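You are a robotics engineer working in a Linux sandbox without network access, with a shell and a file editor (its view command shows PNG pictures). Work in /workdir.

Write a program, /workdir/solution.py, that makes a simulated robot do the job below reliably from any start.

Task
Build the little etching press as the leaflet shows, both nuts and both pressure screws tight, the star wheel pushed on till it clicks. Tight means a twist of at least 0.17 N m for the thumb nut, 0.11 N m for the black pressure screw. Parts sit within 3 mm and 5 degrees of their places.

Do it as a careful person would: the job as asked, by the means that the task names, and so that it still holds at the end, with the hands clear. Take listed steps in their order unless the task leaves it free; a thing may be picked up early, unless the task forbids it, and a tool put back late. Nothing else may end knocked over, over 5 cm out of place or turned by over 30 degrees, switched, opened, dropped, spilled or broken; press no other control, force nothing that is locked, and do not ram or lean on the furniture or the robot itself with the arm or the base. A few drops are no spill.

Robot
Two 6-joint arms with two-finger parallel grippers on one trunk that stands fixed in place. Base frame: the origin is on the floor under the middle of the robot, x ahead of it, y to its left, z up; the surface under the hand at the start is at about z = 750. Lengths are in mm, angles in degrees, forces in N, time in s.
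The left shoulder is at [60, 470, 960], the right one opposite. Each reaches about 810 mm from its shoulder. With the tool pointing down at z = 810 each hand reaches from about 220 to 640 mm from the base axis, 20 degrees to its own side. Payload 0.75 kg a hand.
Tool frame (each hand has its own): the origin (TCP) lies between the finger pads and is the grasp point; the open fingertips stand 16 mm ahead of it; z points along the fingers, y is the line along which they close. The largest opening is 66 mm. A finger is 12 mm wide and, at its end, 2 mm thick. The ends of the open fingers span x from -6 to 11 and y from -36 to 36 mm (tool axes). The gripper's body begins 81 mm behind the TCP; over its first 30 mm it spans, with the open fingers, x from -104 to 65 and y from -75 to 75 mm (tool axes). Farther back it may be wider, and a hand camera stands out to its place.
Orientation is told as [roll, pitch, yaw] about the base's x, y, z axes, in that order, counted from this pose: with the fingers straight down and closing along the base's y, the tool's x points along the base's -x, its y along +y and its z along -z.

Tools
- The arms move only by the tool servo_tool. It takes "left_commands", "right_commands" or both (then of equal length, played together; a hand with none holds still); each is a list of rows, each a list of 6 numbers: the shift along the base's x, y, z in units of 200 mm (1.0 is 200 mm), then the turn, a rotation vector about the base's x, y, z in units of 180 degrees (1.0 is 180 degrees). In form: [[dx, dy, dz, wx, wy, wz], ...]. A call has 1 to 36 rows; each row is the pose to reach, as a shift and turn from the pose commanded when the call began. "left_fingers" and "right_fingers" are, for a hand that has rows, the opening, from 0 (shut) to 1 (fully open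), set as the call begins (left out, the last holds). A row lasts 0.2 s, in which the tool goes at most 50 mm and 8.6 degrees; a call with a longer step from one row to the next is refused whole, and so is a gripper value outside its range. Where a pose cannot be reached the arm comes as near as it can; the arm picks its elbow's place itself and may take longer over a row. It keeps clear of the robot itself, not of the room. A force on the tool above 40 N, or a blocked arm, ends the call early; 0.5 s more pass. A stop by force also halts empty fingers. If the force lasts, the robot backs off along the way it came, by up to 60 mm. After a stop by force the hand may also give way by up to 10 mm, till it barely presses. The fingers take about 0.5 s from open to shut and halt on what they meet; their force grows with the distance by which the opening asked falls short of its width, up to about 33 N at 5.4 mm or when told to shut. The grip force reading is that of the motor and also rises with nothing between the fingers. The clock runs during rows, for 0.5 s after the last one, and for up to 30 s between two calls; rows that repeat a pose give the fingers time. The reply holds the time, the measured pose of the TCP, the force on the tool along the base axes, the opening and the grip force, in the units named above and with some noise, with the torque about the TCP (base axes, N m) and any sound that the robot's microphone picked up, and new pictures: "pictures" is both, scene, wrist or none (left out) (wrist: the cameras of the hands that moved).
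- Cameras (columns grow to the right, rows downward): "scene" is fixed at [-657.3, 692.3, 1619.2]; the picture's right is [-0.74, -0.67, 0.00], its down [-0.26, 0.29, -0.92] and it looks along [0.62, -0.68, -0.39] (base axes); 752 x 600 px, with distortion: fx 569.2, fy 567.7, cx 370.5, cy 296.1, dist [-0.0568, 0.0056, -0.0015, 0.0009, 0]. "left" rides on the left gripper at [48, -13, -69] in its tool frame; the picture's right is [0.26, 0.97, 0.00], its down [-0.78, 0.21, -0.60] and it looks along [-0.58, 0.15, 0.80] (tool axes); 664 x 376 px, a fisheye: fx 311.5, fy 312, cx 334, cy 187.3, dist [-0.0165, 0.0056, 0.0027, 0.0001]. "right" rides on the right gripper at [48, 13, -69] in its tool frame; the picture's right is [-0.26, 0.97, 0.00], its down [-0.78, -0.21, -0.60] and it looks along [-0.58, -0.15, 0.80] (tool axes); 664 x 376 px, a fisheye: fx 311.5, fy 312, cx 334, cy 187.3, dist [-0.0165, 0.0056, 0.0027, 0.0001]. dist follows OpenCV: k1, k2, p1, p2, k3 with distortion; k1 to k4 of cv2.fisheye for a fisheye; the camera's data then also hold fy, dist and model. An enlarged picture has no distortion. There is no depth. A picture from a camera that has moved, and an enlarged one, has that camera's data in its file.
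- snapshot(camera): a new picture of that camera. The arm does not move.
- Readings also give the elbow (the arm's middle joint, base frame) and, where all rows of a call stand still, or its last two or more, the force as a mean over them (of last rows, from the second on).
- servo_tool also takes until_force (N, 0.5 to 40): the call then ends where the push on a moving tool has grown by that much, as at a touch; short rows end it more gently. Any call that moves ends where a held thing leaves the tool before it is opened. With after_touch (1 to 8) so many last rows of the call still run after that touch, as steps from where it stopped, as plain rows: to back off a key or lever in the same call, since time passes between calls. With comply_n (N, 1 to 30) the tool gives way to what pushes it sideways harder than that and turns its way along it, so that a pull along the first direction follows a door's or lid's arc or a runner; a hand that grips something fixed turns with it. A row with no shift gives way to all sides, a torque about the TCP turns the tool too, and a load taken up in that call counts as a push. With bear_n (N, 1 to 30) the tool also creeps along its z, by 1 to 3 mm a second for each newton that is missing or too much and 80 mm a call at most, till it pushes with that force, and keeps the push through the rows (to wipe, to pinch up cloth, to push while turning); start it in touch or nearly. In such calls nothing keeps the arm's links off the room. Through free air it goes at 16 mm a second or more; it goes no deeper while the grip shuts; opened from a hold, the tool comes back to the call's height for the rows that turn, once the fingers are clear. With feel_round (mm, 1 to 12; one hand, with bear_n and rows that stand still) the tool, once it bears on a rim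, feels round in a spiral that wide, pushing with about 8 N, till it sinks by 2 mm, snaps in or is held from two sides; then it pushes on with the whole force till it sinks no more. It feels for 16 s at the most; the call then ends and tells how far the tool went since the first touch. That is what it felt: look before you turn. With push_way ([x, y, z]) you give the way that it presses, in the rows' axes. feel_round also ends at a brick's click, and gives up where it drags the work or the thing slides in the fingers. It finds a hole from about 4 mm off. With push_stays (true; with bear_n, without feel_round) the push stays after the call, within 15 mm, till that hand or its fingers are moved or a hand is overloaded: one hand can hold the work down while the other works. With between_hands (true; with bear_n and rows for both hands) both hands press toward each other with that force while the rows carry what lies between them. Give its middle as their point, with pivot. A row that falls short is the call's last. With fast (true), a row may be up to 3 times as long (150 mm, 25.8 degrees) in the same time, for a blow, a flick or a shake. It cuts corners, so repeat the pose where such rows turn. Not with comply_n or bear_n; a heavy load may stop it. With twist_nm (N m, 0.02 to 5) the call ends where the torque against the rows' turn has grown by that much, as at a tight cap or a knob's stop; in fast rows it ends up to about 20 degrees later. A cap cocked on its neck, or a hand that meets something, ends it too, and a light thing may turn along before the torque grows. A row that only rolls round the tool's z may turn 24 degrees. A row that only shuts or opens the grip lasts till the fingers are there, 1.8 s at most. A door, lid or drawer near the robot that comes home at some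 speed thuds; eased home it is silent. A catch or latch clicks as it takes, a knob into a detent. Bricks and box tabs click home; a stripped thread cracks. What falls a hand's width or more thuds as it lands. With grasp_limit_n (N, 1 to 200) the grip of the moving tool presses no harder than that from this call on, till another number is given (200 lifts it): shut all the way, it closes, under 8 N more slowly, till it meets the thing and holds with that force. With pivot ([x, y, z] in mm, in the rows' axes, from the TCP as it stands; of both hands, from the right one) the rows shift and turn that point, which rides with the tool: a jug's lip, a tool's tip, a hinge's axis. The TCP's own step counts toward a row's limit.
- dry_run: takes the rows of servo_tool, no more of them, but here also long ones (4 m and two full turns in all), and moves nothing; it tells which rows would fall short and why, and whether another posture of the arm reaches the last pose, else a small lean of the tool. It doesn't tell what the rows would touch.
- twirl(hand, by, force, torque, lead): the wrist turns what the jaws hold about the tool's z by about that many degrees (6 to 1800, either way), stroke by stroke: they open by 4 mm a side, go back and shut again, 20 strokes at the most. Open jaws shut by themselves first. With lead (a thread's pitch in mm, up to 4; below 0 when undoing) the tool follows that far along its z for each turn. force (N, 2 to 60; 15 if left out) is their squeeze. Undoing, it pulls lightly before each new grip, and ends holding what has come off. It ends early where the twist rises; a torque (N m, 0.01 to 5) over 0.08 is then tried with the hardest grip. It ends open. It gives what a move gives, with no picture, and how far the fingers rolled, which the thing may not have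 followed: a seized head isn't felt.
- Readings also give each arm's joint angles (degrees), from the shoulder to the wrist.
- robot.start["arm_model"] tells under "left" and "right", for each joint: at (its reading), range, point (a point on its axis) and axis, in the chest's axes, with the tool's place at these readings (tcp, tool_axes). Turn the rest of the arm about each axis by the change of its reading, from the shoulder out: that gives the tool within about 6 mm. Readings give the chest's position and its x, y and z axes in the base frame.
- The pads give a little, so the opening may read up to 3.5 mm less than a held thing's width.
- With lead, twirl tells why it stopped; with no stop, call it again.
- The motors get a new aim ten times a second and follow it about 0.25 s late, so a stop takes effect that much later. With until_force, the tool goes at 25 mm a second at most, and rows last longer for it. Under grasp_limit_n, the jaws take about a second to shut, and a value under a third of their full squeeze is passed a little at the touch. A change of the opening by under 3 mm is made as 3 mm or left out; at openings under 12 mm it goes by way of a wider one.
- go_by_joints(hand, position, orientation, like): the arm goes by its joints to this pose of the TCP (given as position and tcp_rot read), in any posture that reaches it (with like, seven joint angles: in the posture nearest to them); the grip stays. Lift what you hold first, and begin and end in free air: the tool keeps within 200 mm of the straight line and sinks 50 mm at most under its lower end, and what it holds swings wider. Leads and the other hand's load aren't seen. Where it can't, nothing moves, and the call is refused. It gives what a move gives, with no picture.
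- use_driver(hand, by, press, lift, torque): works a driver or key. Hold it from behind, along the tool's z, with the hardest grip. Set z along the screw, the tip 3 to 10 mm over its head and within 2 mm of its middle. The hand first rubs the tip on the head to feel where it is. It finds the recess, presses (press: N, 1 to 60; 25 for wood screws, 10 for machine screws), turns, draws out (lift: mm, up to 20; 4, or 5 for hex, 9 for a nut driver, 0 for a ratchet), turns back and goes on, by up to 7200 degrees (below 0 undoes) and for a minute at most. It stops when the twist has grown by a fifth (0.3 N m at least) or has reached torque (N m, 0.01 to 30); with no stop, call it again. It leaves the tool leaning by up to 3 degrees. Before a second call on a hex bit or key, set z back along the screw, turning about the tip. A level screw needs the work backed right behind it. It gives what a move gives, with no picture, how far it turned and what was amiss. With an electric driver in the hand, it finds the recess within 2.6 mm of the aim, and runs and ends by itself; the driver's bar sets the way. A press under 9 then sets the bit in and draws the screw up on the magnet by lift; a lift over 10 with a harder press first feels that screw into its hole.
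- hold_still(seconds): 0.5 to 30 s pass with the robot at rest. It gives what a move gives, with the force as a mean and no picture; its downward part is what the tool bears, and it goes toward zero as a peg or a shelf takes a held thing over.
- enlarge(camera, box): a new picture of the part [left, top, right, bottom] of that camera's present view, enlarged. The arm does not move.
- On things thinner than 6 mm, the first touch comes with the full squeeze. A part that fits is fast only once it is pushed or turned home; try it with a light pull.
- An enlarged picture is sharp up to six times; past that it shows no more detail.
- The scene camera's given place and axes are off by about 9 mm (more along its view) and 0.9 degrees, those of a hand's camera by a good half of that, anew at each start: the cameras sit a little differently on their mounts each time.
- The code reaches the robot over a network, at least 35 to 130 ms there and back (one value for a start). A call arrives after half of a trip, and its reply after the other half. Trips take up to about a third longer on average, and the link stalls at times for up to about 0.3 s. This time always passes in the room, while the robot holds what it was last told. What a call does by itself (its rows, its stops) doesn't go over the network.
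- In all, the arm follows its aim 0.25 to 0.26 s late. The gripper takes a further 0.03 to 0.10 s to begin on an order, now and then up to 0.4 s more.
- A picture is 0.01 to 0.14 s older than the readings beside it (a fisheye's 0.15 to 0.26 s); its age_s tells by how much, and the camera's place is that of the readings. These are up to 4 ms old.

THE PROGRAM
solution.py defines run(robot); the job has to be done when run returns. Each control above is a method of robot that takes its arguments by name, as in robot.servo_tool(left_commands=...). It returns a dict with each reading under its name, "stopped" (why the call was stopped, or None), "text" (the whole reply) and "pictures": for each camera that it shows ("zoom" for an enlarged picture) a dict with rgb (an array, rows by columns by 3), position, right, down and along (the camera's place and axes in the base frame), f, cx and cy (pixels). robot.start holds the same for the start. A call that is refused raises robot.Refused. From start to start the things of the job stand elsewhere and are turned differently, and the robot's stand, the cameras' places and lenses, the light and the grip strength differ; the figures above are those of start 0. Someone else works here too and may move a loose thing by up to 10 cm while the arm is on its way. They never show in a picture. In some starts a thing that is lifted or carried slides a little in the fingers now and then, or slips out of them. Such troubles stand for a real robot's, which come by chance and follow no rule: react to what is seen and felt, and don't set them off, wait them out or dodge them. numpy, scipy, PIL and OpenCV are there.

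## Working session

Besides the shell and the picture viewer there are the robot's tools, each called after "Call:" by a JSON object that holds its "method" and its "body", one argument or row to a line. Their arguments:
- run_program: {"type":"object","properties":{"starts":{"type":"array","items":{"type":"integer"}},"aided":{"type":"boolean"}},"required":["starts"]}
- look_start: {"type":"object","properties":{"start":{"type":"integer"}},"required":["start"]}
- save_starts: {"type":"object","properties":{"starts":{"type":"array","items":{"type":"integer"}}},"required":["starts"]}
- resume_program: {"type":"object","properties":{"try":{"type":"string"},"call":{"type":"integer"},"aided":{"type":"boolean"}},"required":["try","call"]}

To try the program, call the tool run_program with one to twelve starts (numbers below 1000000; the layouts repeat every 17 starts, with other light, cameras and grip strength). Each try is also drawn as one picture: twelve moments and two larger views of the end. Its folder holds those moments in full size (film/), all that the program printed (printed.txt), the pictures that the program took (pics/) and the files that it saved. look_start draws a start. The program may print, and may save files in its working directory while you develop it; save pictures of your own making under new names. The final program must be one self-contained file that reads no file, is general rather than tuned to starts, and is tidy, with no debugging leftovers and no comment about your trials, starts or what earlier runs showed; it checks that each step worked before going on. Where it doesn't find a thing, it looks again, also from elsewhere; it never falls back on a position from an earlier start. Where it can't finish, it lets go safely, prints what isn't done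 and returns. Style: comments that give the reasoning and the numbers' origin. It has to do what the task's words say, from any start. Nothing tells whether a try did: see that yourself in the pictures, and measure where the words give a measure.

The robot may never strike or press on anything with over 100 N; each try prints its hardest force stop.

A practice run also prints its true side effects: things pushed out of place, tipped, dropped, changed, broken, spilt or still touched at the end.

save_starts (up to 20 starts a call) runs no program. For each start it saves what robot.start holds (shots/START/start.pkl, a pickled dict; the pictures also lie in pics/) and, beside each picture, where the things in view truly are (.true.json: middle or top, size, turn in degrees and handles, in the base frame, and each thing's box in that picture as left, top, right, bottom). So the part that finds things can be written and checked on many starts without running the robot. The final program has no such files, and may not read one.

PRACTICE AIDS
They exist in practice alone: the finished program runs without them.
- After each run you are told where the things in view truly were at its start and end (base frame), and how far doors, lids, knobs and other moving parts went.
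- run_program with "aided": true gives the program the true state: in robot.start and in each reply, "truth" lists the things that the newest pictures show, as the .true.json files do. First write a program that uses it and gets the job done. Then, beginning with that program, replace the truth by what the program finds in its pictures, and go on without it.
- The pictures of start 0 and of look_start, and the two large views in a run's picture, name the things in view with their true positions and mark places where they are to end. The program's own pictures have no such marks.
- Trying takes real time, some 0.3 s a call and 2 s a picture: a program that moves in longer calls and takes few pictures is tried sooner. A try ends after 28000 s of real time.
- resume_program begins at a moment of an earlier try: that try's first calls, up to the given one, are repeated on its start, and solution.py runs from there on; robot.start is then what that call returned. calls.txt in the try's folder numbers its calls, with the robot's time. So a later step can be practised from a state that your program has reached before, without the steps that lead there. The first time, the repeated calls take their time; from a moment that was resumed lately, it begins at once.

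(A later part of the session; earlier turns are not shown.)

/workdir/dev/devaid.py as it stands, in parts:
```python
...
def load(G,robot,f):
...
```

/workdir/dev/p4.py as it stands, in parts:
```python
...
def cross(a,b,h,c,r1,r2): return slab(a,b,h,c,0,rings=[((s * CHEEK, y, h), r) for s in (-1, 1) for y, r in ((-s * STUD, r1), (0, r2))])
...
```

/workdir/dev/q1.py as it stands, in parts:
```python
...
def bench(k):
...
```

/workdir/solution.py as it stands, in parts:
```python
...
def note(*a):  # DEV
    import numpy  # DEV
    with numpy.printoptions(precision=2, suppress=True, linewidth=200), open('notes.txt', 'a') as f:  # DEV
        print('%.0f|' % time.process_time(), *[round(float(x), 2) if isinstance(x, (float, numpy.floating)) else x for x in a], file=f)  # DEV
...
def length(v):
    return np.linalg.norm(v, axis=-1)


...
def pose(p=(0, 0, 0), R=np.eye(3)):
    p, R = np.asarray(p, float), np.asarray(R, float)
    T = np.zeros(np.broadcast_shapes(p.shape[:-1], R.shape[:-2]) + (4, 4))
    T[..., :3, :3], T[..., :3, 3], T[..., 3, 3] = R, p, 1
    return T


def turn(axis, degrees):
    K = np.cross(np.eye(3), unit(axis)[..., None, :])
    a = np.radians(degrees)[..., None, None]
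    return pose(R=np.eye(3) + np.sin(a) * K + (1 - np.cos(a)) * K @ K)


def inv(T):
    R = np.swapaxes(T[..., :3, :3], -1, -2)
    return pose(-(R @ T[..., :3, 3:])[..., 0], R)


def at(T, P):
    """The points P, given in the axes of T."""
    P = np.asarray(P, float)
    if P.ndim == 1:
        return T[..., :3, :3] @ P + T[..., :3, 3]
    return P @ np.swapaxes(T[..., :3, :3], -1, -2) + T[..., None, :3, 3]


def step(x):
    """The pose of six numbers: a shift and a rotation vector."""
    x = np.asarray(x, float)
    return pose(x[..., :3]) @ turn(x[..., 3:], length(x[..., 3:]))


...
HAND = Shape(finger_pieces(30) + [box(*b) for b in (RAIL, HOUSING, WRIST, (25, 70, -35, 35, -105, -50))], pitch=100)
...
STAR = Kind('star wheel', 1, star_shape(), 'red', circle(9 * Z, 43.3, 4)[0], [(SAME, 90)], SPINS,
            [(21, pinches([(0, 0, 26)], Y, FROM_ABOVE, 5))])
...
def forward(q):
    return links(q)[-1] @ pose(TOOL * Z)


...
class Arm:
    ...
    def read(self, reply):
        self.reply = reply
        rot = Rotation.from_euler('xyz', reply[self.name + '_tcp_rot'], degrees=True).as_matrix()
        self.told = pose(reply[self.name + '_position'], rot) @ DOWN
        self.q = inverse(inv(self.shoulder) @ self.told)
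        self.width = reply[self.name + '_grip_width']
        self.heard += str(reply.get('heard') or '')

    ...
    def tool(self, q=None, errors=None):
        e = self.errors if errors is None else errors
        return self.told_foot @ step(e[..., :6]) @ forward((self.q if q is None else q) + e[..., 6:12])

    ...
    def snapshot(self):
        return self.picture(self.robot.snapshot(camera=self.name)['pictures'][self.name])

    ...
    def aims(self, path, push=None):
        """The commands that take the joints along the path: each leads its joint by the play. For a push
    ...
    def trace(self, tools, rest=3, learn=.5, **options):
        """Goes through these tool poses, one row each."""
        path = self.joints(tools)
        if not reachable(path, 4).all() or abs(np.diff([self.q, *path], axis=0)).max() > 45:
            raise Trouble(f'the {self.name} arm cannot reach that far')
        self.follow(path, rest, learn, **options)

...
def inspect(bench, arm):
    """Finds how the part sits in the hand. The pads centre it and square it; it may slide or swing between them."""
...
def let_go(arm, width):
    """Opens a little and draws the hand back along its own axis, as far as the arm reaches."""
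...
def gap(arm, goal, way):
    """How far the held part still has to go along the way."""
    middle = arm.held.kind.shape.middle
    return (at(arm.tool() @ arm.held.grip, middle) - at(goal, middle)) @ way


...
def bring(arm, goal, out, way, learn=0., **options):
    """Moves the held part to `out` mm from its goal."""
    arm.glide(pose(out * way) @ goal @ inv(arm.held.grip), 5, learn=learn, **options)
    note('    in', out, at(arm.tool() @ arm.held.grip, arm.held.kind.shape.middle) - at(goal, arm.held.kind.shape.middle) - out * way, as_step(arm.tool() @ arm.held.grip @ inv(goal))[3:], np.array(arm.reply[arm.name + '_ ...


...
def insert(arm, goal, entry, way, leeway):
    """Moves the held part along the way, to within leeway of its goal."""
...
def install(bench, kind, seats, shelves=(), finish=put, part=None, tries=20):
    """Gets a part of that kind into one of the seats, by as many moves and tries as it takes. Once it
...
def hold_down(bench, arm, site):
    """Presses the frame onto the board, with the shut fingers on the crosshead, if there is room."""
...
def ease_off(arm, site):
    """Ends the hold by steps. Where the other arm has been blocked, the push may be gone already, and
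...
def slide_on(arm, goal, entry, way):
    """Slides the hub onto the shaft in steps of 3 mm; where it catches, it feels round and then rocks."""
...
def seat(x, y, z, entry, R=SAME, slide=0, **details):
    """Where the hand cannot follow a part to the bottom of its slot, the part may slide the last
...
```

View /tmp/a.png

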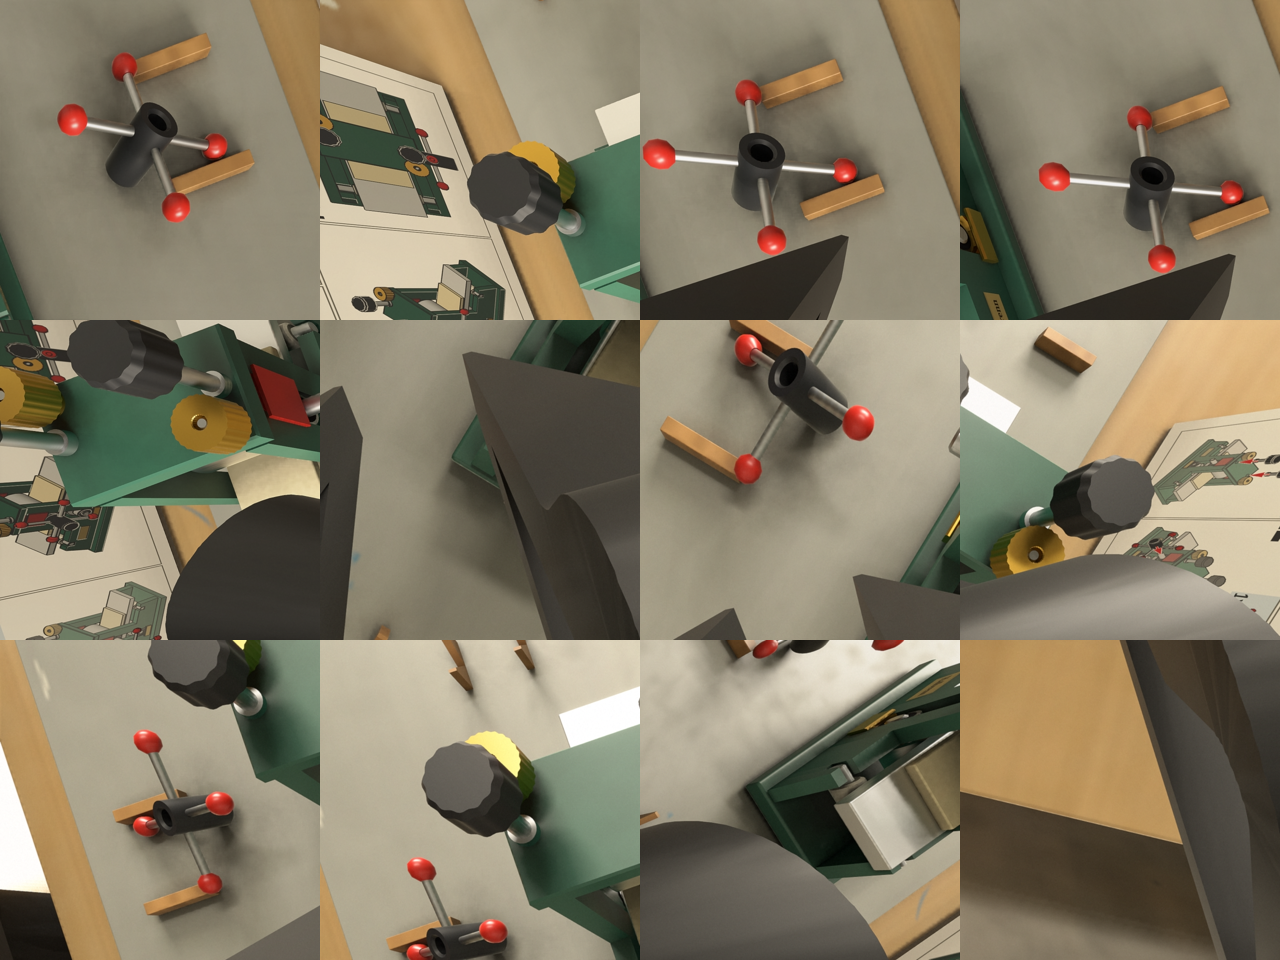

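```bash
cd /workdir; for d in runs/048_start* runs/050_start*; do k=${d##*start}; echo "$d L$((k%17)) $(grep 'take .* star' $d/notes.txt | cut -d' ' -f3,7 | tr '\n' ';') put $(tac $d/notes.txt | grep -m1 ' put ' | awk '{print $NF}') | $(grep rocked $d/notes.txt | awk '{printf "%s/%s:%s%s ", $3,$4,$5,($6=="snap"?"*":"")}')"; done; grep -A200 "plan star" runs/050_start118/notes.txt | grep -v "pic \|identify" | cut -c1-190 | grep -v " in " | head -70
```

```text
runs/048_start100 L15 right 0.17;left 44.7; put 44.65 | 16/2.5:-2.2 16/2.5:-3.66* 
runs/048_start101 L16 right 22.38; put 67.1 | 16/2.5:-3.82 16/2.5:-4.67 16/4:-5.42* 
runs/048_start86 L1  put 12.43 | 
runs/048_start87 L2 right 13.21;left 45.57; put 60.12 | 16/2.5:-2.82 16/2.5:-3.13 16/4:-4.52* 
runs/048_start88 L3 right 35.06; put 44.99 | 16/2.5:-2.03 16/2.5:-2.16 16/4:-4.99* 
runs/048_start89 L4 right 22.33; put 68.3 | 16/2.5:-2.79 16/2.5:-3.5 16/4:-4.69 16/2.5:-4.19 16/4:-5.86 16/4:-6.19 16/6:-9.8* 
runs/048_start90 L5 right 29.75; put 60.16 | 16/2.5:-2.63 16/2.5:-2.35 16/4:-3.8 16/2.5:-4.02 15/4:-4.27* 
runs/048_start92 L7  put 15.01 | 
runs/048_start94 L9  put 6.88 | 
runs/048_start95 L10  put 7.4 | 
runs/048_start98 L13  put 59.9 | 
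runs/048_start99 L14 right 0.51;left 52.49; put 40.44 | 16/2.5:-2.12 16/2.5:-2.16 16/4:-3.75* 
runs/050_start102 L0 right 22.36; put 68.69 | 16/2.5:-3.49 16/2.5:-4.14 16/4:-5.06 16/2.5:-4.63 16/4:-6.54* 
runs/050_start103 L1 right 14.98;left 29.83; put 60.02 | 16/2.5:-2.32 16/2.5:-3.06* 
runs/050_start107 L5 right 22.28; put 68.38 | 5/2:5.25 16/2.5:-2.99 16/2.5:-3.05 16/4:-4.26 15/2.5:-3.1* 
runs/050_start108 L6 right 44.82; put 45.01 | 16/2.5:-3.04 16/2.5:-3.17* 
runs/050_start109 L7 right 44.9; put 46.68 | 
runs/050_start110 L8 right 0.13;left 44.82; put 44.94 | 16/2.5:-1.08 16/2.5:-2.14 16/4:-2.48 24/2.5:-4.18* 
runs/050_start111 L9 right 15.04;left 22.29;left 22.39; put 68.29 | 16/2.5:-3.05 16/2.5:-2.94 16/4:-3.4 28/2.5:-6.78* 
runs/050_start112 L10 right 0.26;left 22.27; put 70.56 | 16/2.5:-2.82 16/2.5:-3.36 16/4:-4.35 28/2.5:-6.91* 
runs/050_start113 L11 left 52.33; put 38.93 | 16/2.5:-1.78 16/2.5:-1.87 16/4:-3.0* 
runs/050_start114 L12 right 0.11;left 44.9; put 45.06 | 16/2.5:1.03 16/2.5:-0.19 16/4:-1.63* 
runs/050_start115 L13 right 0.2;left 52.43; put 38.09 | 16/2.5:-2.37 16/2.5:-2.87 16/4:-4.03* 
runs/050_start118 L16 right 29.81; put 59.77 | 16/2.5:-1.0 16/2.5:-0.96 16/4:-1.99 16/2.5:-2.13 16/4:-2.57 15/4:-3.08 14/6:-2.12 16/6:-3.49 15/8:-10.59 15/8:-11.91 
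201| plan star wheel [ 111.41 -335.65   12.63] take [ inf 0.06] finish [27.05 27.22] direct [  inf 27.78] best [  inf 27.78]
201| take right star wheel lean 29.81 t 2501.6
201| adrift False [-0.32 -1.04  0.08  0.18  0.27 -0.33]
202|   locate star wheel [0.26, 0.79, 0.79, 0.79, 0.79] 0.63 436 moved [1.76 2.22 0.68 0.12 0.04 0.03] at [ 113.21 -333.49   13.31] TRUE [ 113 -334   13] yaw 89.0 tilt 0
202|   near 20 [-0.56  0.07 -2.73 -0.04  0.06  0.35]
202|   locate star wheel [0.76, 0.76, 0.76, 0.76, 0.76] 0.62 414 moved [ 0.07 -0.32 -0.19  0.08  0.1   0.03] at [ 113.31 -333.84   13.12] TRUE [ 113 -334   13] yaw 89.0 tilt 0
202|   near 7 [ 0.02 -0.72 -0.6   0.01  0.03  0.37]
202|   at [-1.35  0.58 -0.81 -0.2  -0.27 -0.31]
202|   shut 19.5 21.0 33.1 [-1.49  0.39 -0.38 -0.05 -0.16 -0.23]
202|   lifted 26.0 [0.9  0.66 5.45]
202|   inspect star wheel 3 0.85 331 slid [ 0.13 -0.94 -0.32  0.16  0.07  0.53] w 19.5 at [ 112.08 -334.84   33.63] TRUE [ 112 -335   34] yaw 89.0 tilt 0
202| put [27.2] True [-46.99   1.25  70.2 ] lean 59.77
203|   inspect star wheel 3 0.74 330 slid [-0.02 -0.01 -0.06  0.16 -0.2   0.19] w 19.5 at [-98.56   2.24  72.3 ] TRUE [-99   2  72] yaw -89.0 tilt 90
203|   track [0.82, 0.82] 639 [ 2.87  2.32  0.13  0.01  0.01 -0.02] TRUE none
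203|   inspect star wheel 3 0.76 330 slid [ 0.1   0.02 -0.19 -0.05 -0.19 -0.07] w 19.5 at [-66.34   1.48  71.07] TRUE [-67   1  70] yaw -90.0 tilt 90
203|     rocked 16 2.5 -1.0  19.5 [-7.2 11.2 -4.2]
204|   inspect star wheel 3 0.74 327 slid [-1.11  0.31 -1.28  2.56 -0.4   2.84] w 19.5 at [-65.9    1.08  70.96] TRUE [-66   1  71] yaw -89.0 tilt 90
204|     rocked 16 2.5 -0.96  19.5 [-9.1 11.5 -3.5]
204|   inspect star wheel 3 0.76 329 slid [-1.03  0.22 -0.79  1.61  0.8   1.76] w 19.5 at [-65.32   1.6   70.37] TRUE [-66   1  70] yaw -90.0 tilt 91
204|     rocked 16 4 -1.99  19.8 [-8.5 13.2 -4.8]
205|   inspect star wheel 3 0.74 321 slid [-1.07 -0.09 -0.35 -0.06  0.92  0.38] w 19.8 at [-63.15   1.56  70.02] TRUE [-63   1  70] yaw -90.0 tilt 91
205| hold 31 0.83 36.06
205|     rocked 16 2.5 -2.13  19.8 [-11.9   9.3  -4.3]
206|   inspect star wheel 3 0.74 327 slid [-0.19  0.07 -0.15 -0.14  0.74 -0.49] w 19.8 at [-65.44   2.76  70.53] TRUE [-66   3  70] yaw -90.0 tilt 90
206|     rocked 16 4 -2.57  19.8 [-6.  12.5 -3.7]
206|   inspect star wheel 3 0.73 313 slid [-1.59  0.05 -1.35 -0.36  0.64 -1.38] w 19.8 at [-63.8    1.06  70.27] TRUE [-64   1  70] yaw -90.0 tilt 90
206|     rocked 15 4 -3.08  20.0 [-8.8 11.7 -3.9]
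207|   inspect star wheel 3 0.72 301 slid [-1.85  0.19 -1.41  0.06  0.96 -1.19] w 19.8 at [-63.79   0.92  69.75] TRUE [-64   1  69] yaw -89.0 tilt 90
207|     rocked 14 6 -2.12  20.0 [-5.7 12.1 -3.1]
207|   inspect star wheel 3 0.76 301 slid [-3.14 -0.04  0.53 -0.09  1.72  0.21] w 20.0 at [-63.33   1.29  68.62] TRUE [-64   1  68] yaw -90.0 tilt 91
207|     rocked 16 6 -3.49  19.7 [-9.2 11.5 -2.9]
210|   inspect star wheel 94 0.76 248 slid [-3.6   0.1  -0.11  0.3   0.96 -1.1 ] w 19.7 at [-63.07   1.18  69.12] TRUE [-64   1  69] yaw -89.0 tilt 91
210|     rocked 15 8 -10.59  3.5 [-3.8 13.7 -1.8]
210| TROUBLE the star wheel has left the hand
210| hold 31 0.83 36.06
210|     rocked 15 8 -11.91  3.5 [-11.6   9.1   1.9]
210| TROUBLE the star wheel has left the hand
211|   locate star wheel [0.35, 0.35, 0.36, 0.39, 0.39] 0.25 258 moved [-0.23  0.17 -1.2  -3.36 -0.12 -0.82] at [-51.67   3.7   80.45] TRUE [-64   2  69] yaw -89.0 tilt 92
```

```bash
cd /workdir; cat dev/devaid.py dev/x_star.py dev/x_watch.py dev/build.py; cat src/05_dev.py
```

```text
import os,pickle,numpy as np,cv2
from truth import FR
N=[0];LAST={}
def start(): return int(os.getcwd().split('start')[-1].split('_')[0])
class Proxy:
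    def __init__(s,r): s.r=r;s.start=r.start;s.Refused=r.Refused;s.n=0
    def __getattr__(s,k):
        f=getattr(s.r,k)
        def g(**a):
            s.n+=1;o=f(**a)
            if o.get('pictures'): LAST['truth']=o.get('truth')
            return o
        return g
def truth(arm,kind,T):
    t=LAST.get('truth')
    if not t: return ''
    if isinstance(t,dict): t=t.get('things',t)
    m=T[:3,:3]@kind.shape.middle+T[:3,3];o=np.array([*FR[start()%17],765])
    c=[(np.linalg.norm(np.array(x['centre'])-o-m),i) for i,x in enumerate(t) if kind.name in x['name'] and 'centre' in x]
    if not c: return 'TRUE none'
    x=t[min(c)[1]];return 'TRUE %s yaw %s tilt %s'%((np.array(x['centre'])-o).astype(int),x.get('yaw'),x.get('tilt'))
def shname(G,s):
    return next((k.name for k in G['KINDS'] if k.shape is s),None) or next((n for n in ('FRAME','CAPPED','SLAB') if G[n] is s),None)
def keep(G,p,shape,T,tag,blockers=(),T0=None):
    d={k:v for k,v in vars(p).items() if k not in('rgb','kept','fingers')}
    pickle.dump((N[0]+1,tag,shname(G,shape),T0,T,[(shname(G,s),t) for s,t in blockers],d,cv2.imencode('.jpg',p.rgb,[1,97])[1],None if p.fingers is None else cv2.imencode('.png',p.fingers.astype('uint8'))[1]),open('fits.pkl','ab'))
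    k=460/p.rgb.shape[0];I=cv2.resize(p.rgb,None,fx=k,fy=k,interpolation=cv2.INTER_AREA)
    for u in G['seen_edges'](shape,T,p,blockers)[1]: cv2.circle(I,tuple(np.round(((u+.5)*k-.5)*8).astype(int)),5,(0,255,255),-1,cv2.LINE_AA,3)
    N[0]+=1;cv2.imwrite('k%03d_%s.jpg'%(N[0],tag),I[:,:,::-1]);G['note']('     pic',N[0])
def save(b,name):
    G_KINDS=lambda: b.missing.__func__.__globals__['KINDS']
    r=b.arms[0].robot
    st=dict(n=r.n,frame=b.frame,arms=[{k:v for k,v in vars(a).items() if k not in('robot','reply','lens','held')} for a in b.arms],
        parts=[(p.kind.name,{k:v for k,v in vars(p).items() if k not in('kind','fit')},p.fit.score) for p in b.parts],
        fixtures=b.fixtures[2:] and [(next((k.name for k in G_KINDS() if k.stand is s),'PLATFORM'),T) for s,T in b.fixtures[2:]],start={k:v for k,v in r.start.items()},held=[b.parts.index(a.held) if a.held else None for a in b.arms])
    pickle.dump(st,open(name+'.pkl','wb'));return r.n
def load(G,robot,f):
    st=pickle.load(open(f,'rb'));r=Proxy(robot);now=r.start;r.start=st['start'];b=G['Bench'](r);r.n=st['n'];b.frame=st.get('frame',b.frame)
    class F: pass
    for n,v,s in st['parts']:
        p=G['Part']([k for k in G['KINDS'] if k.name==n][0],None,F());p.fit.score=s;vars(p).update(v);b.parts.append(p)
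    for a,v,h in zip(b.arms,st['arms'],st['held']):
        vars(a).update(v);a.reply=now;a.held=None if h is None else b.parts[h]
    b.fixtures+=[(next((k.stand for k in G['KINDS'] if k.name==s[0]),G['PLATFORM']),s[1]) for s in st.get('stands',[])+st.get('fixtures',[]) if isinstance(s,tuple)]
    return b
def memory():
    import resource
    return resource.getrusage(resource.RUSAGE_SELF).ru_maxrss//1024
def run(robot):
    import sys;sys.path.insert(0,'/workdir/dev');import devaid
    b=devaid.load(globals(),robot,'/workdir/runs/029_start5/q0.pkl')
    for a in b.arms: a.heard=''
    b.track_frame(b.arms[1],True)
    def fin(bench,arm,plan):
        part=arm.held;n=arm.name
        places,goal,entry=line_up(bench,arm,plan);way=places.way
        def st(tag):
            r=arm.reply
            odd=[l for l in r['text'].split('\n') if l.split(':')[0].split('_')[0] not in('t','left','right','chest position','chest axes') and 'joints allow' not in l]
            T=inv(bench.frame)@arm.tool()@part.grip
            note(tag,T[:3,3],T[1:3,2]*57,np.array(r[n+'_wrist_force']),'lead',int(length((arm.aim-arm.told)[:3,3])),odd)
        def go(out,learn=0,F=0,rest=3):
            T=pose(out*way)@goal@inv(part.grip);q=arm.joints(T)[None]
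            for side in sorted(np.arange(-30,31),key=abs):
                push=-F*way+side*Y
                if length((arm.aims(q,push)[0][0]-arm.shoulder@forward(q[0]))[:3,3])<76: break
            try: arm.glide(T,4,learn=learn,push=push,rest=rest)
            except Trouble as t: note(t)
            st('out %.1f F %g side %g'%(out,F,side))
        for out in (29,26,23.5): go(out,learn=.5)
        go(16);F=1
        for i in range(7): go(max(gap(arm,goal,way)-3,-1),F=1)
        other=bench.arms[0]
        H=hold_down(bench,other,bench.site(also=[(HAND,arm.tool()),(STAR.shape,arm.tool()@part.grip)]))
        go(-1,F=8);go(-1,F=17)
        ph=np.linspace(0,1,30);size=np.minimum(1,6*np.minimum(ph,1-ph));ring=at(turn(Z,720*ph),X)*size[:,None]
        for F,side,sh,rock,tw in ((17,0,2,0,0),(17,0,0,0,8),(17,0,0,2.5,0),(17,0,0,5,0),(25,13,0,0,8),(25,13,0,2.5,0),(25,13,0,5,0),(25,13,0,8,0)):
            home=pose((gap(arm,goal,way)-1)*way)@goal@pose(8*Z)
            W=home@step(np.c_[sh*ring,rock*ring+tw*ring[:,1:2]*Z])@pose(-8*Z)
            try: arm.trace(W@inv(part.grip),learn=0,push=-F*way+side*Y)
            except Trouble as t: note(t)
            st(str((F,side,sh,rock,tw,arm.width)))
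            if arm.heard: break
        go(gap(arm,goal,way))
        other.glide(H,learn=0);other.glide(pose(30*Z)@H,learn=0)
        inspect(bench,arm)
        arm.set_fingers(31);st('open')
        let_go(arm,part.width);locate(bench,arm,part,4)
        return True
    install(b,STAR,[seat(-49.3,0,70.3,20,turn(Y,-90),way=-X)],finish=fin)
def run(robot):
    import sys; sys.path.insert(0, '/workdir/dev'); import devaid
    bench=devaid.load(globals(),robot,'/workdir/runs/044_start67/s0.pkl')
    def watch():
        r=robot.snapshot(camera='scene');T=r.get('truth') or []
        T=T.get('things',T) if isinstance(T,dict) else T
        note('WATCH',[(x['centre'],x.get('yaw'),x.get('tilt')) for x in T if 'screw' in x['name']])
    call=Arm.call
    def call2(self,control,**a):
        call(self,control,**a);note('t',self.reply['t'],control,self.heard);watch()
    Arm.call=call2
    watch()
    for k in range(1):
        _, action, *details = STEPS[k]
        action(bench, *details)
    for k in range(6): bench.arms[0].call('hold_still',seconds=10)
import sys,glob,re
final='final' in sys.argv
src=''.join(open(f).read() for f in sorted(glob.glob('/workdir/src/[0-9]*.py')))
if final: src=''.join(l for l in src.splitlines(True) if '# DEV' not in l)
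open('/workdir/dev/lib.py','w').write(src)
extra=[a for a in sys.argv[1:] if a.endswith('.py')]
if extra: src+='\n'+open(extra[0]).read()
if 'lib' not in sys.argv: open('/workdir/solution.py','w').write(src)
import pickle, time, os  # DEV
def note(*a):  # DEV
    import numpy  # DEV
    with numpy.printoptions(precision=2, suppress=True, linewidth=200), open('notes.txt', 'a') as f:  # DEV
        print('%.0f|' % time.process_time(), *[round(float(x), 2) if isinstance(x, (float, numpy.floating)) else x for x in a], file=f)  # DEV
def truth(arm, kind, T):  # DEV
    import sys; sys.path.insert(0, '/workdir/dev'); import devaid  # DEV
    return devaid.truth(arm, kind, T)  # DEV
def keep(*a):  # DEV
    import sys; sys.path.insert(0, '/workdir/dev'); import devaid  # DEV
    return devaid.keep(globals(), *a)  # DEV
```

```bash
cd /workdir; ls runs | tr '\n' ' '; echo; for d in runs/03[7-9]_* runs/040_*; do echo == $d; grep -h "F \|^[0-9]*| (" $d/notes.txt | cut -c1-170 | tail -12; done; grep SAVED runs/050_start118/notes.txt | tail -2 | cut -c1-120; tail -3 runs/050_start118/calls.txt; grep -n "" runs/050_start109/calls.txt | sed -n 1405,1435p | tr '\n' ';'
```

```text
002_start0 003_start0 004_start0 005_start0 006_start3 007_start3 008_start3 009_start3 010_start7 011_start0 011_start5 012_start0 012_start5 012_start7 013_start1 013_start7 014_start0 014_start1 014_start10 015_start13 015_start16 015_start2 015_start4 015_start5 015_start9 016_start2 016_start5 017_start21 017_start3 018_start3 019_start3 020_start21 020_start3 020_start6 021_start11 021_start28 021_start45 022_start11 023_start11 023_start28 024_start2 024_start3 024_start5 025_start2 026_start2 027_start2 028_start2 029_start5 030_start5 031_start5 032_start5 033_start5 034_start5 035_start5 036_start5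 037_start5 038_start5 039_start5 040_start5 041_start5 042_start0 042_start1 042_start13 042_start3 042_start7 042_start9 043_start0 043_start13 044_start51 044_start52 044_start53 044_start55 044_start56 044_start58 044_start60 044_start61 044_start62 044_start64 044_start65 044_start67 045_start1 045_start11 045_start16 045_start2 045_start4 045_start67 045_start7 045_start9 046_start67 047_start68 047_start70 047_start71 047_start74 047_start75 047_start76 047_start77 047_start78 047_start79 047_start80 047_start81 047_start84 048_start100 048_start101 048_start86 048_start87 048_start88 048_start89 048_start90 048_start92 048_start94 048_start95 048_start98 048_start99 049_start101 049_start76 049_start86 049_start89 049_start92 049_start94 050_start102 050_start103 050_start107 050_start108 050_start109 050_start110 050_start111 050_start112 050_start113 050_start114 050_start115 050_start118 
== runs/037_start5
3| out -1.6 F 21 side 2 [-48.37   0.57  66.65] [-0.31  0.32] [-16.4   2.9   3.1] lead 75 []
3| out -1.9 F 23 side 4 [-48.06   0.58  66.1 ] [-0.32  0.42] [-20.2  -2.5   3.8] lead 75 []
3| out -2.2 F 25 side 6 [-47.49   0.86  65.31] [-0.39  0.61] [-21.2  -5.1   4.3] lead 76 []
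3| out -2.8 F 27 side 7 [-47.17   0.93  65.02] [-0.33  0.8 ] [-23.2  -5.    6.5] lead 74 []
3| out -3.1 F 29 side 9 [-46.98   1.01  64.83] [-0.28  0.79] [-24.1  -6.4   5.5] lead 75 []
3| out -3.3 F 31 side 11 [-46.59   1.11  64.8 ] [-0.08  0.66] [-24.5  -2.9   5.4] lead 76 []
3| out -3.7 F 33 side 13 [-46.3    1.41  64.8 ] [-0.22  0.67] [-28.   -8.8   5.8] lead 78 []
3| out -2.4 F 0 side 0 [-48.86  -0.11  67.54] [-0.1  -0.05] [ 0.6  3.1 -1.2] lead 26 []
3| out 0.6 F -2 side 0 [-49.57  -0.16  68.51] [-0.03  0.22] [ 4.7  6.5 -1.9] lead 26 []
3| out 1.3 F -4 side 0 [-51.33  -0.29  69.04] [0.21 0.14] [ 2.9  0.1 -1.6] lead 28 []
3| out 3.0 F -6 side 0 [-52.86  -0.19  69.05] [0.1  0.06] [ 6.3  2.8 -0.6] lead 33 []
3| out 3.6 F 0 side 0 [-52.72  -0.02  69.04] [-0.15 -0.14] [ 2.1  3.7 -1.6] lead 25 []
== runs/038_start5
3| out 0.2 F 0 side 0 [-49.91  -1.54  69.9 ] [0.12 0.1 ] [-0.5 -0.6 -2.2] lead 24 []
3| out 9.2 F 0 side 0 [-55.5   -1.16  69.43] [-0.09 -0.16] [ 4.6  8.  -2.8] lead 25 []
3| out 9.2 F 0 side 0 [-55.91  -1.09  69.53] [-0.06 -0.16] [ 4.6  6.2 -2.5] lead 24 []
3| out 0.2 F 0 side 0 [-49.37  -0.4   70.41] [0.13 0.34] [ -6.8 -11.    0.9] lead 15 []
3| out 12.2 F 0 side 0 [-57.2   -0.79  69.82] [ 0.01 -0.16] [ 5.5  7.2 -2.5] lead 24 []
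3| out 12.2 F 0 side 0 [-58.42  -0.64  70.01] [ 0.01 -0.15] [ 2.5  2.6 -2.2] lead 23 []
3| out 0.2 F 0 side 0 [-48.96  -0.69  69.78] [-0.03  0.18] [-1.8 -3.1 -2. ] lead 24 []
3| out 0.3 F 0 side 0 [-49.45  -0.46  70.27] [0.25 0.19] [ 0.1  0.7 -1.4] lead 24 []
3| out 1.1 F -2 side 0 [-49.37  -0.62  69.95] [ 0.17 -0.01] [ 4.1  4.9 -2.8] lead 26 []
3| out 1.1 F -4 side 0 [-49.69  -0.67  69.83] [ 0.07 -0.  ] [ 3.1  0.5 -1.5] lead 29 []
3| out 1.4 F -6 side 0 [-51.36  -0.95  69.91] [0.25 0.01] [ 6.2  2.2 -1.5] lead 33 []
3| out 2.1 F 0 side 0 [-51.04  -0.65  69.67] [-0.22 -0.18] [ 3.2  6.2 -2.7] lead 24 []
== runs/039_start5
2| out 13.5 F 1 side 0 [-63.63  -0.21  70.75] [ 0.13 -0.01] [-4.4 -6.9  1. ] lead 15 []
2| out 11.3 F 1 side 0 [-59.6   -1.81  70.65] [ 0.53 -0.11] [-3.7 -7.1  0.9] lead 15 []
2| out 7.3 F 1 side 0 [-55.36  -2.12  70.92] [ 0.51 -0.12] [-5.3 -6.8  1.1] lead 15 []
2| out 3.1 F 1 side 0 [-51.22  -2.24  70.53] [ 0.49 -0.23] [-4.9 -7.1  1.8] lead 15 []
2| out -1.0 F 1 side 0 [-49.88  -0.21  70.04] [ 0.38 -0.15] [-7.6 -8.6  2.6] lead 17 []
2| out -1.0 F 1 side 0 [-49.79  -0.24  69.98] [ 0.26 -0.05] [-1.   3.9 -2.7] lead 24 []
2| out -1.0 F 1 side 0 [-49.79  -0.24  69.98] [ 0.26 -0.05] [-1.1  3.1 -2.6] lead 25 []
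2| out -16.9 F 0 side 0 [-37.75  11.54  68.45] [-1.75  0.02] [12.1 20.4 -8.5] lead 30 ['stops so far: 1, the hardest at 40 N']
2| out -10.6 F -2 side 0 [-40.6   10.55  70.21] [-1.46 -0.15] [14.  18.9 -7.8] lead 24 ['stops so far: 1, the hardest at 40 N']
2| out -7.7 F -4 side 0 [-43.42   9.59  70.78] [-1.35 -0.26] [15.8 18.7 -6.9] lead 22 ['stops so far: 1, the hardest at 40 N']
3| out -4.9 F -6 side 0 [-45.29   8.03  71.2 ] [-1.56 -0.2 ] [17.7 17.8 -6.3] lead 25 ['stops so far: 1, the hardest at 40 N']
3| out -4.0 F 0 side 0 [-45.97   7.42  71.12] [-1.6  -0.09] [11.1 11.4 -7.2] lead 24 ['stops so far: 1, the hardest at 40 N']
== runs/040_start5
3| out -2.2 F 20 side 4 [-48.     0.47  69.14] [-0.12  0.17] [-20.5  -4.6  -3.8] lead 76 []
3| out -2.3 F 22 side 7 [-47.91   0.67  69.15] [-0.11  0.17] [-21.2  -4.1  -5.1] lead 76 []
3| out -2.4 F 24 side 9 [-47.74   0.81  69.17] [0.02 0.13] [-19.2   0.6  -4.2] lead 75 []
3| out -2.6 F 26 side 13 [-47.45   1.12  69.42] [-0.14  0.05] [-26.  -12.9  -4.8] lead 75 []
3| out -2.9 F 28 side 16 [-47.37   1.38  69.47] [-0.22  0.14] [-26.4 -13.   -4.9] lead 75 []
3| out -2.9 F 30 side 19 [-47.2    1.53  69.58] [-0.28  0.13] [-25.9 -12.9  -5.4] lead 76 []
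3| out -3.1 F 32 side 18 [-46.9    1.85  69.49] [-0.28  0.13] [-31.5 -17.5  -0.8] lead 75 []
3| out -3.4 F 34 side 20 [-47.91   0.34  69.91] [-0.04  0.06] [-4.2 -7.2  3.2] lead 20 ['stops so far: 1, the hardest at 40 N', 'stopped in row 3 (right hand): the force 
3| out -2.4 F 36 side 24 [-39.26  10.45  76.18] [-2.15 -1.01] [-23.6 -12.3  -2.7] lead 69 ['stops so far: 1, the hardest at 40 N']
3| out -11.1 F 38 side 27 [-34.33  15.68  78.14] [-2.9  -1.22] [-23.6 -12.5  -4. ] lead 70 ['stops so far: 1, the hardest at 40 N']
3| out -16.0 F 40 side 30 [-28.25  18.58  77.77] [-3.47 -1.6 ] [-15.4  -4.9  -6.8] lead 70 ['heard: snap', 'stops so far: 1, the hardest at 40 N']
3| out -21.1 F 0 side 0 [-30.36  14.48  76.34] [-2.23 -0.59] [ 7.5 11.  -2.7] lead 23 ['stops so far: 1, the hardest at 40 N']
189| SAVED far pressure screw 16 1450 t 1650.3 2152.5 MB 226
201| SAVED near pressure screw 17 1647 t 1650.3 2501.6 MB 226
1759 2729.5 s dry_run
1760 2735.3 s servo_tool
1761 2738.1 s servo_tool
1405:1405 2410.3 s enlarge;1406:1406 2410.6 s dry_run;1407:1407 2413.2 s servo_tool;1408:1408 2413.2 s snapshot;1409:1409 2413.3 s enlarge;1410:1410 2413.6 s dry_run;1411:1411 2416.1 s servo_tool;1412:1412 2416.2 s snapshot;1413:1413 2416.2 s enlarge;1414:1414 2416.3 s enlarge;1415:1415 2416.6 s enlarge;1416:1416 2417.3 s dry_run;1417:1417 2420.1 s servo_tool;1418:1418 2420.1 s snapshot;1419:1419 2420.2 s enlarge;1420:1420 2420.3 s enlarge;1421:1421 2420.9 s dry_run;1422:1422 2423.3 s servo_tool;1423:1423 2423.3 s snapshot;1424:1424 2423.4 s enlarge;1425:1425 2423.8 s dry_run;1426:1426 2426.3 s servo_tool;1427:1427 2426.4 s snapshot;1428:1428 2426.6 s dry_run;1429:1429 2429.0 s servo_tool;1430:1430 2429.0 s snapshot;1431:1431 2429.1 s enlarge;1432:1432 2429.3 s dry_run;1433:1433 2433.9 s servo_tool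;1434:1434 2433.9 s snapshot;1435:1435 2434.0 s enlarge;
```

```bash
cd /workdir; cut -c1-220 runs/041_start5/notes.txt | tail -22; echo; cut -c1-250 runs/032_start5/notes.txt | tail -22; echo; cut -c1-250 runs/033_start5/notes.txt | tail -22
```

```text
2| out 8.7 F 1 side 0 [-57.39  -1.36  70.75] [ 0.05 -0.03] [-4.4 -7.3  1. ] lead 15 []
2| out 5.1 F 1 side 0 [-53.66  -1.4   70.61] [ 0.03 -0.04] [-5.1 -6.9  1.2] lead 15 []
2| out 1.4 F 1 side 0 [-50.66  -0.15  70.41] [0.18 0.11] [-3.7 -4.5  0.2] lead 16 []
2| out -1.0 F 1 side 0 [-49.66   0.19  70.13] [0.17 0.11] [-7.7 -6.6  2.6] lead 17 []
2| out -1.0 F 1 side 0 [-49.66   0.09  70.03] [0.17 0.11] [-1.2  3.5 -2.4] lead 25 []
2| out -1.0 F 1 side 0 [-49.76   0.09  70.13] [0.17 0.11] [-1.2  2.5 -1.7] lead 25 []
2| hold 40 0.66 27.5
2|   holding 6 [ 1.57 -1.11  2.04] [-3.3  3.5  8. ]
2|   holding 16 [ 1.58 -1.    1.93] [ 6.5 -5.6 13.8]
2|   holding 26 [ 1.65 -0.85  1.9 ] [ 2.  -1.2 21.3]
2| out -1.0 F 8 side 0 [-49.32   0.17  70.01] [-0.09 -0.08] [-4.4  7.2 -3.6] lead 43 []
3| out -1.0 F 17 side 0 [-48.62   0.71  69.68] [-0.11  0.01] [-22.4  -7.3   0.6] lead 70 []
3| (17, 0, 2, 0, 0, 19.6) [-48.3    0.68  69.38] [-0.06  0.02] [-15.    2.2  -3.2] lead 69 []
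3| (17, 0, 0, 0, 8, 19.6) [-47.99  -0.03  69.1 ] [-0.2  -0.05] [-20.9  -8.7  -0.4] lead 65 []
3| ODD {'heard': 'snap'}
3| (17, 0, 0, 2.5, 0, 19.5) [-45.67  -0.59  67.85] [-0.42  0.24] [-14.5  -0.1  -1.2] lead 62 ['heard: snap']
3| out -3.6 F 0 side 0 [-46.01  -0.32  67.91] [0.39 0.  ] [ 0.1 -1.7  1.7] lead 17 []
3|   inspect star wheel 2 0.78 284 slid [-1.01  0.32 -1.14  0.95  1.96  0.34] w 19.5 at [-62.26   1.42  68.25] 
3|      pic 8
3| open [-49.03   1.09  69.05] [-0.34 -1.95] [-2.6 -6.7  1.1] lead 17 []
3|   locate star wheel [0.81, 0.8] 0.65 403 moved [-0.51 -0.96  0.13  1.46 -0.69  0.26] at [-62.44   1.48  69.84] 
3|      pic 9

2|   inspect star wheel 2 0.77 296 slid [ 0.03  0.14 -0.14  0.17 -0.07 -0.16] w 19.6 at [-74.95   0.03  70.6 ] TRUE [-74   0  70] yaw -92.0 tilt 90
2|      pic 8
2| ODD {'the right tool went since the first touch': [1.0, -3.2, -4.3]}
2| {'bear_n': 12, 'feel_round': 3} [-48.61  -0.05  65.36] [-7.3  9.7  3. ] ['the right tool went since the first touch: [1.0, -3.2, -4.3]']
3|   inspect star wheel 2 0.79 327 slid [-0.98 -0.37 -0.09 -1.38  4.8   1.11] w 19.7 at [-63.6    0.25  66.06] TRUE [-63  -1  66] yaw -92.0 tilt 94
3|      pic 9
3| TRUE [  5  -3 108] yaw -92.0 tilt 0
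3| {'bear_n': 16, 'comply_n': 2} [-46.2   -0.54  67.13] [-20.7  -2.5   4.3] []
3|   inspect star wheel 2 0.79 319 slid [-0.33 -0.07 -0.09  0.08  0.8   0.1 ] w 19.7 at [-60.8    0.54  65.85] TRUE [-61  -1  66] yaw -92.0 tilt 95
3|      pic 10
3| TRUE [  5  -3 108] yaw -92.0 tilt 0
3| ODD {'heard': 'snap'}
3| {'bear_n': 22, 'comply_n': 2} [-46.79  -0.31  67.67] [-5.9 -6.6  3.5] ['heard: snap', 'stops so far: 1', 'stopped in row 15 (right hand): the arm was blocked; the commanded pose is now the measured one']
3|   inspect star wheel 2 0.78 318 slid [-0.15 -0.21 -0.26 -1.01  0.64  0.23] w 20.0 at [-61.32   0.8   66.47] TRUE [-61   0  67] yaw -93.0 tilt 95
3|      pic 11
3| TRUE [  6  -3 108] yaw -92.0 tilt 0
3| {'bear_n': 30, 'comply_n': 2} [-46.8   -0.49  67.86] [-4.  -5.2  3.8] ['stops so far: 2, the hardest at 40 N', 'stopped in row 5 (right hand): the force on the tool passed its limit at 40 N (the readings are from after the stop); the commanded pos
3|   inspect star wheel 2 0.77 326 slid [-0.07  0.02 -0.12  0.03  0.5   0.15] w 20.0 at [-61.3    1.1   66.61] TRUE [-61   1  67] yaw -94.0 tilt 94
3|      pic 12
3| TRUE [  6  -3 108] yaw -92.0 tilt 0
3|   locate star wheel [0.53, 0.81] 0.69 376 moved [-1.27 -1.49  0.7   4.18 -0.97 -0.52] at [-62.2    1.08  69.76] TRUE [-62   1  70] yaw -92.0 tilt 90
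3|      pic 13

2| bear 9 [-62.34   1.87  67.26] [-11.1  -1.7   2.5] 1846.0 []
2|   still [-62.26   1.94  67.06] [-10.5  -1.    1.8] 1847.7 []
2|   inspect star wheel 2 0.8 301 slid [-0.24 -0.15 -0.02 -0.77  1.16  0.05] w 19.6 at [-76.64   4.27  67.21] TRUE [-77   3  67] yaw -93.0 tilt 91
2|      pic 9
2| bear 12 [-61.62   2.14  65.65] [-17.1  -7.8   2.5] 1851.5 []
2|   still [-61.43   2.21  65.55] [-16.6  -8.6   3.5] 1853.1 []
2|   inspect star wheel 2 0.76 304 slid [-0.37 -0.1  -0.04 -0.38  1.52  0.53] w 19.7 at [-76.14   4.57  65.64] TRUE [-76   4  66] yaw -94.0 tilt 92
2|      pic 10
2| bear 15 [-60.86   2.25  64.76] [-17.6  -6.1   1.9] 1856.8 []
2|   still [-60.67   2.22  64.31] [-16.1  -4.3   2.6] 1858.4 []
2| bear 18 [-54.78   0.58  59.36] [-17.9   0.4   0.8] 1862.0 []
2|   still [-54.7    0.74  59.46] [-17.4  -0.9   0.4] 1863.6 []
2| bear 21 [-54.03   1.5   58.95] [-21.3   1.6   2.5] 1867.2 []
2|   still [-53.88   1.62  58.94] [-21.1   0.2   1.7] 1868.8 []
2| bear 24 [-54.19   0.83  59.63] [-5.6 -6.9  3.4] 1871.6 ['stops so far: 1', 'stopped in row 11 (right hand): the arm was blocked; the commanded pose is now the measured one']
2|   still [-54.39   0.82  59.68] [-5.7 -7.4  3.1] 1873.2 ['stops so far: 1']
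3| bear 27 [-49.25   7.24  57.46] [-24.9  -6.1   4.3] 1876.8 ['stops so far: 1']
3|   still [-49.07   7.3   57.35] [-25.1  -6.3   5. ] 1878.4 ['stops so far: 1']
3| open [-38.3    5.64  62.87] [-13.9   0.2   0.9] 1879.4 ['stops so far: 1']
3|   still [-37.03   5.81  63.29] [-12.2  -0.8   0. ] 1881.0 ['stops so far: 1']
3|   locate star wheel [0.25, 0.28] 0.03 214 moved [-0.23 -1.06  0.41 -2.58  2.62  0.25] at [-76.48   5.22  65.54] TRUE [-67  -3  77] yaw -83.0 tilt 85
3|      pic 11
```

```bash
cd /workdir/dev; cat > x_star2.py <<'EOF'
def run(robot):
    import sys;sys.path.insert(0,'/workdir/dev');import devaid
    b=devaid.load(globals(),robot,'/workdir/runs/050_start118/s17.pkl')
    def fin(bench,arm,places,goal,entry):
        part,way=arm.held,places.way;other=bench.arms[arm is bench.arms[0]]
        def st(tag):
            r=robot.snapshot(camera='scene');T=r.get('truth') or []
            T=T.get('things',T) if isinstance(T,dict) else T
            note(tag,arm.heard,[(x['name'][:9],x['centre']) for x in T if 'star' in x['name'] or 'long' in x['name'] or 'crossh' in x['name']])
        slide_on(arm,goal,entry,way);inspect(bench,arm);st('on')
        site = bench.site(also=[(HAND, arm.tool()), (STAR.shape, part.T)])
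        hold_down(bench,other,site);st('held');arm.heard=''
        for F,deg in ((19,2.5),(22,2.5),(22,4),(25,2.5),(25,4),(28,2.5),(28,4)):
            here=arm.shoulder@forward(arm.q)
            for side in sorted(np.arange(-30,31),key=abs):
                push=-F*way+side*np.cross(Z,way)
                if length((arm.aims(arm.q[None],push)[0][0]-here)[:3,3])<68: break
            try:
                rock(arm,goal,way,push,deg);inspect(bench,arm)
            except Trouble as t:
                note('TROUBLE',t);bring(arm,goal,gap(arm,goal,way),way);break
            st(str((F,side,deg)))
            if arm.heard: break
        ease_off(other,site)
        part.T,part.seated=arm.tool()@part.grip,True
        let_go(arm,part.width);st('end')
        return True
    install(b,STAR,[seat(-49.3,0,70.2,20,turn(Y,-90),way=-X,push=20)],finish=fin)
def rock(arm, goal, way, push, degrees):
    if np.isscalar(push): push=-push*way
    out, phase = gap(arm, goal, way) - 1, np.linspace(0, 1, 30)
    for share in (.5, 1):
        bring(arm, goal, out, way, rest=1, push=share*push)
    tilts = degrees * np.minimum(1, 6 * np.minimum(phase, 1 - phase))[:, None] * at(turn(Z, 720 * phase), X)
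    hubs = pose(out * way) @ goal @ pose(8 * Z) @ step(np.c_[0 * tilts, tilts]) @ pose(-8 * Z)
    arm.trace(hubs @ inv(arm.held.grip), learn=0, push=push)
    note('    rocked', push, degrees, gap(arm, goal, way), arm.heard, arm.width, np.array(arm.reply[arm.name + '_wrist_force']))  # DEV
    bring(arm, goal, gap(arm, goal, way), way)
EOF
python build.py x_star2.py && python -c "import ast;ast.parse(open('/workdir/solution.py').read())"; sed -n 1645,1649p ../runs/050_start118/calls.txt
```

```text
1645 2499.1 s servo_tool
1646 2501.6 s servo_tool
1647 2501.8 s snapshot
1648 2503.2 s servo_tool
1649 2503.3 s dry_run
```

Call:
{"method": "resume_program", "body": {
  "try": "050_start118",
  "call": 1646,
  "aided": true
}}

```text
start 118: the program ran to its end; ended at 2621 s after 69 calls; force stops 0; side effects: none; picture: runs/051_start118/film.png
truly, at the start (base frame, mm): short bearing block middle [346.0, 129.0, 766.0], turned 123.0 degrees; tall bearing block middle [428.0, -400.0, 773.0], turned -147.0 degrees; guide roller middle [480.0, 290.0, 775.0], turned -90.0 degrees; short bearing block middle [361.0, 351.0, 766.0], turned -114.0 degrees; tall bearing block middle [347.0, -415.0, 772.0], turned 87.0 degrees; guide roller middle [480.0, 355.0, 775.0], turned -90.0 degrees; lower roller middle [485.0, 200.0, 782.0], turned -90.0 degrees; long-shafted roller middle [485.0, -200.0, 782.0], turned -90.0 degrees; little press bed middle [610.0, 280.0, 773.0], turned -90.0 degrees; felt pad middle [385.0, 0.0, 772.0], turned -90.0 degrees; crosshead middle [500.0, -295.0, 773.0], turned -90.0 degrees; thumb nut middle [374.0, -272.0, 767.0], turned -117.0 degrees; thumb nut middle [613.0, -430.0, 759.0], turned 102.0 degrees; black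 pressure screw middle [345.0, -316.0, 774.0], turned 83.0 degrees; black pressure screw middle [576.0, -362.0, 774.0], turned 32.0 degrees; little star wheel middle [666.0, -335.0, 778.0], turned 89.0 degrees
truly, at the end (base frame, mm): short bearing block middle [598.0, 2.0, 782.0], turned 90.0 degrees; tall bearing block middle [598.0, 2.0, 852.0], turned 90.0 degrees; guide roller middle [560.0, 74.0, 799.0], turned -90.0 degrees; short bearing block middle [520.0, 1.0, 782.0], turned 90.0 degrees; tall bearing block middle [520.0, 2.0, 852.0], turned -90.0 degrees; guide roller middle [559.0, -70.0, 799.0], turned -90.0 degrees; lower roller middle [560.0, 1.0, 792.0], turned 90.0 degrees; long-shafted roller middle [550.0, 2.0, 835.0], turned -89.0 degrees; little press bed middle [559.0, 3.0, 811.0], turned -90.0 degrees; felt pad middle [560.0, -1.0, 818.0], turned -90.0 degrees; crosshead middle [558.0, 1.0, 873.0], turned -90.0 degrees; thumb nut middle [598.0, -19.0, 884.0], turned -103.0 degrees; thumb nut middle [520.0, 23.0, 884.0], turned -153.0 degrees; black pressure screw middle [597.0, 1.0, 891.0], turned 170.0 degrees; black pressure screw middle [519.0, 1.0, 891.0], turned -179.0 degrees; little star wheel middle [491.0, 1.0, 835.0], turned -90.0 degrees
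```

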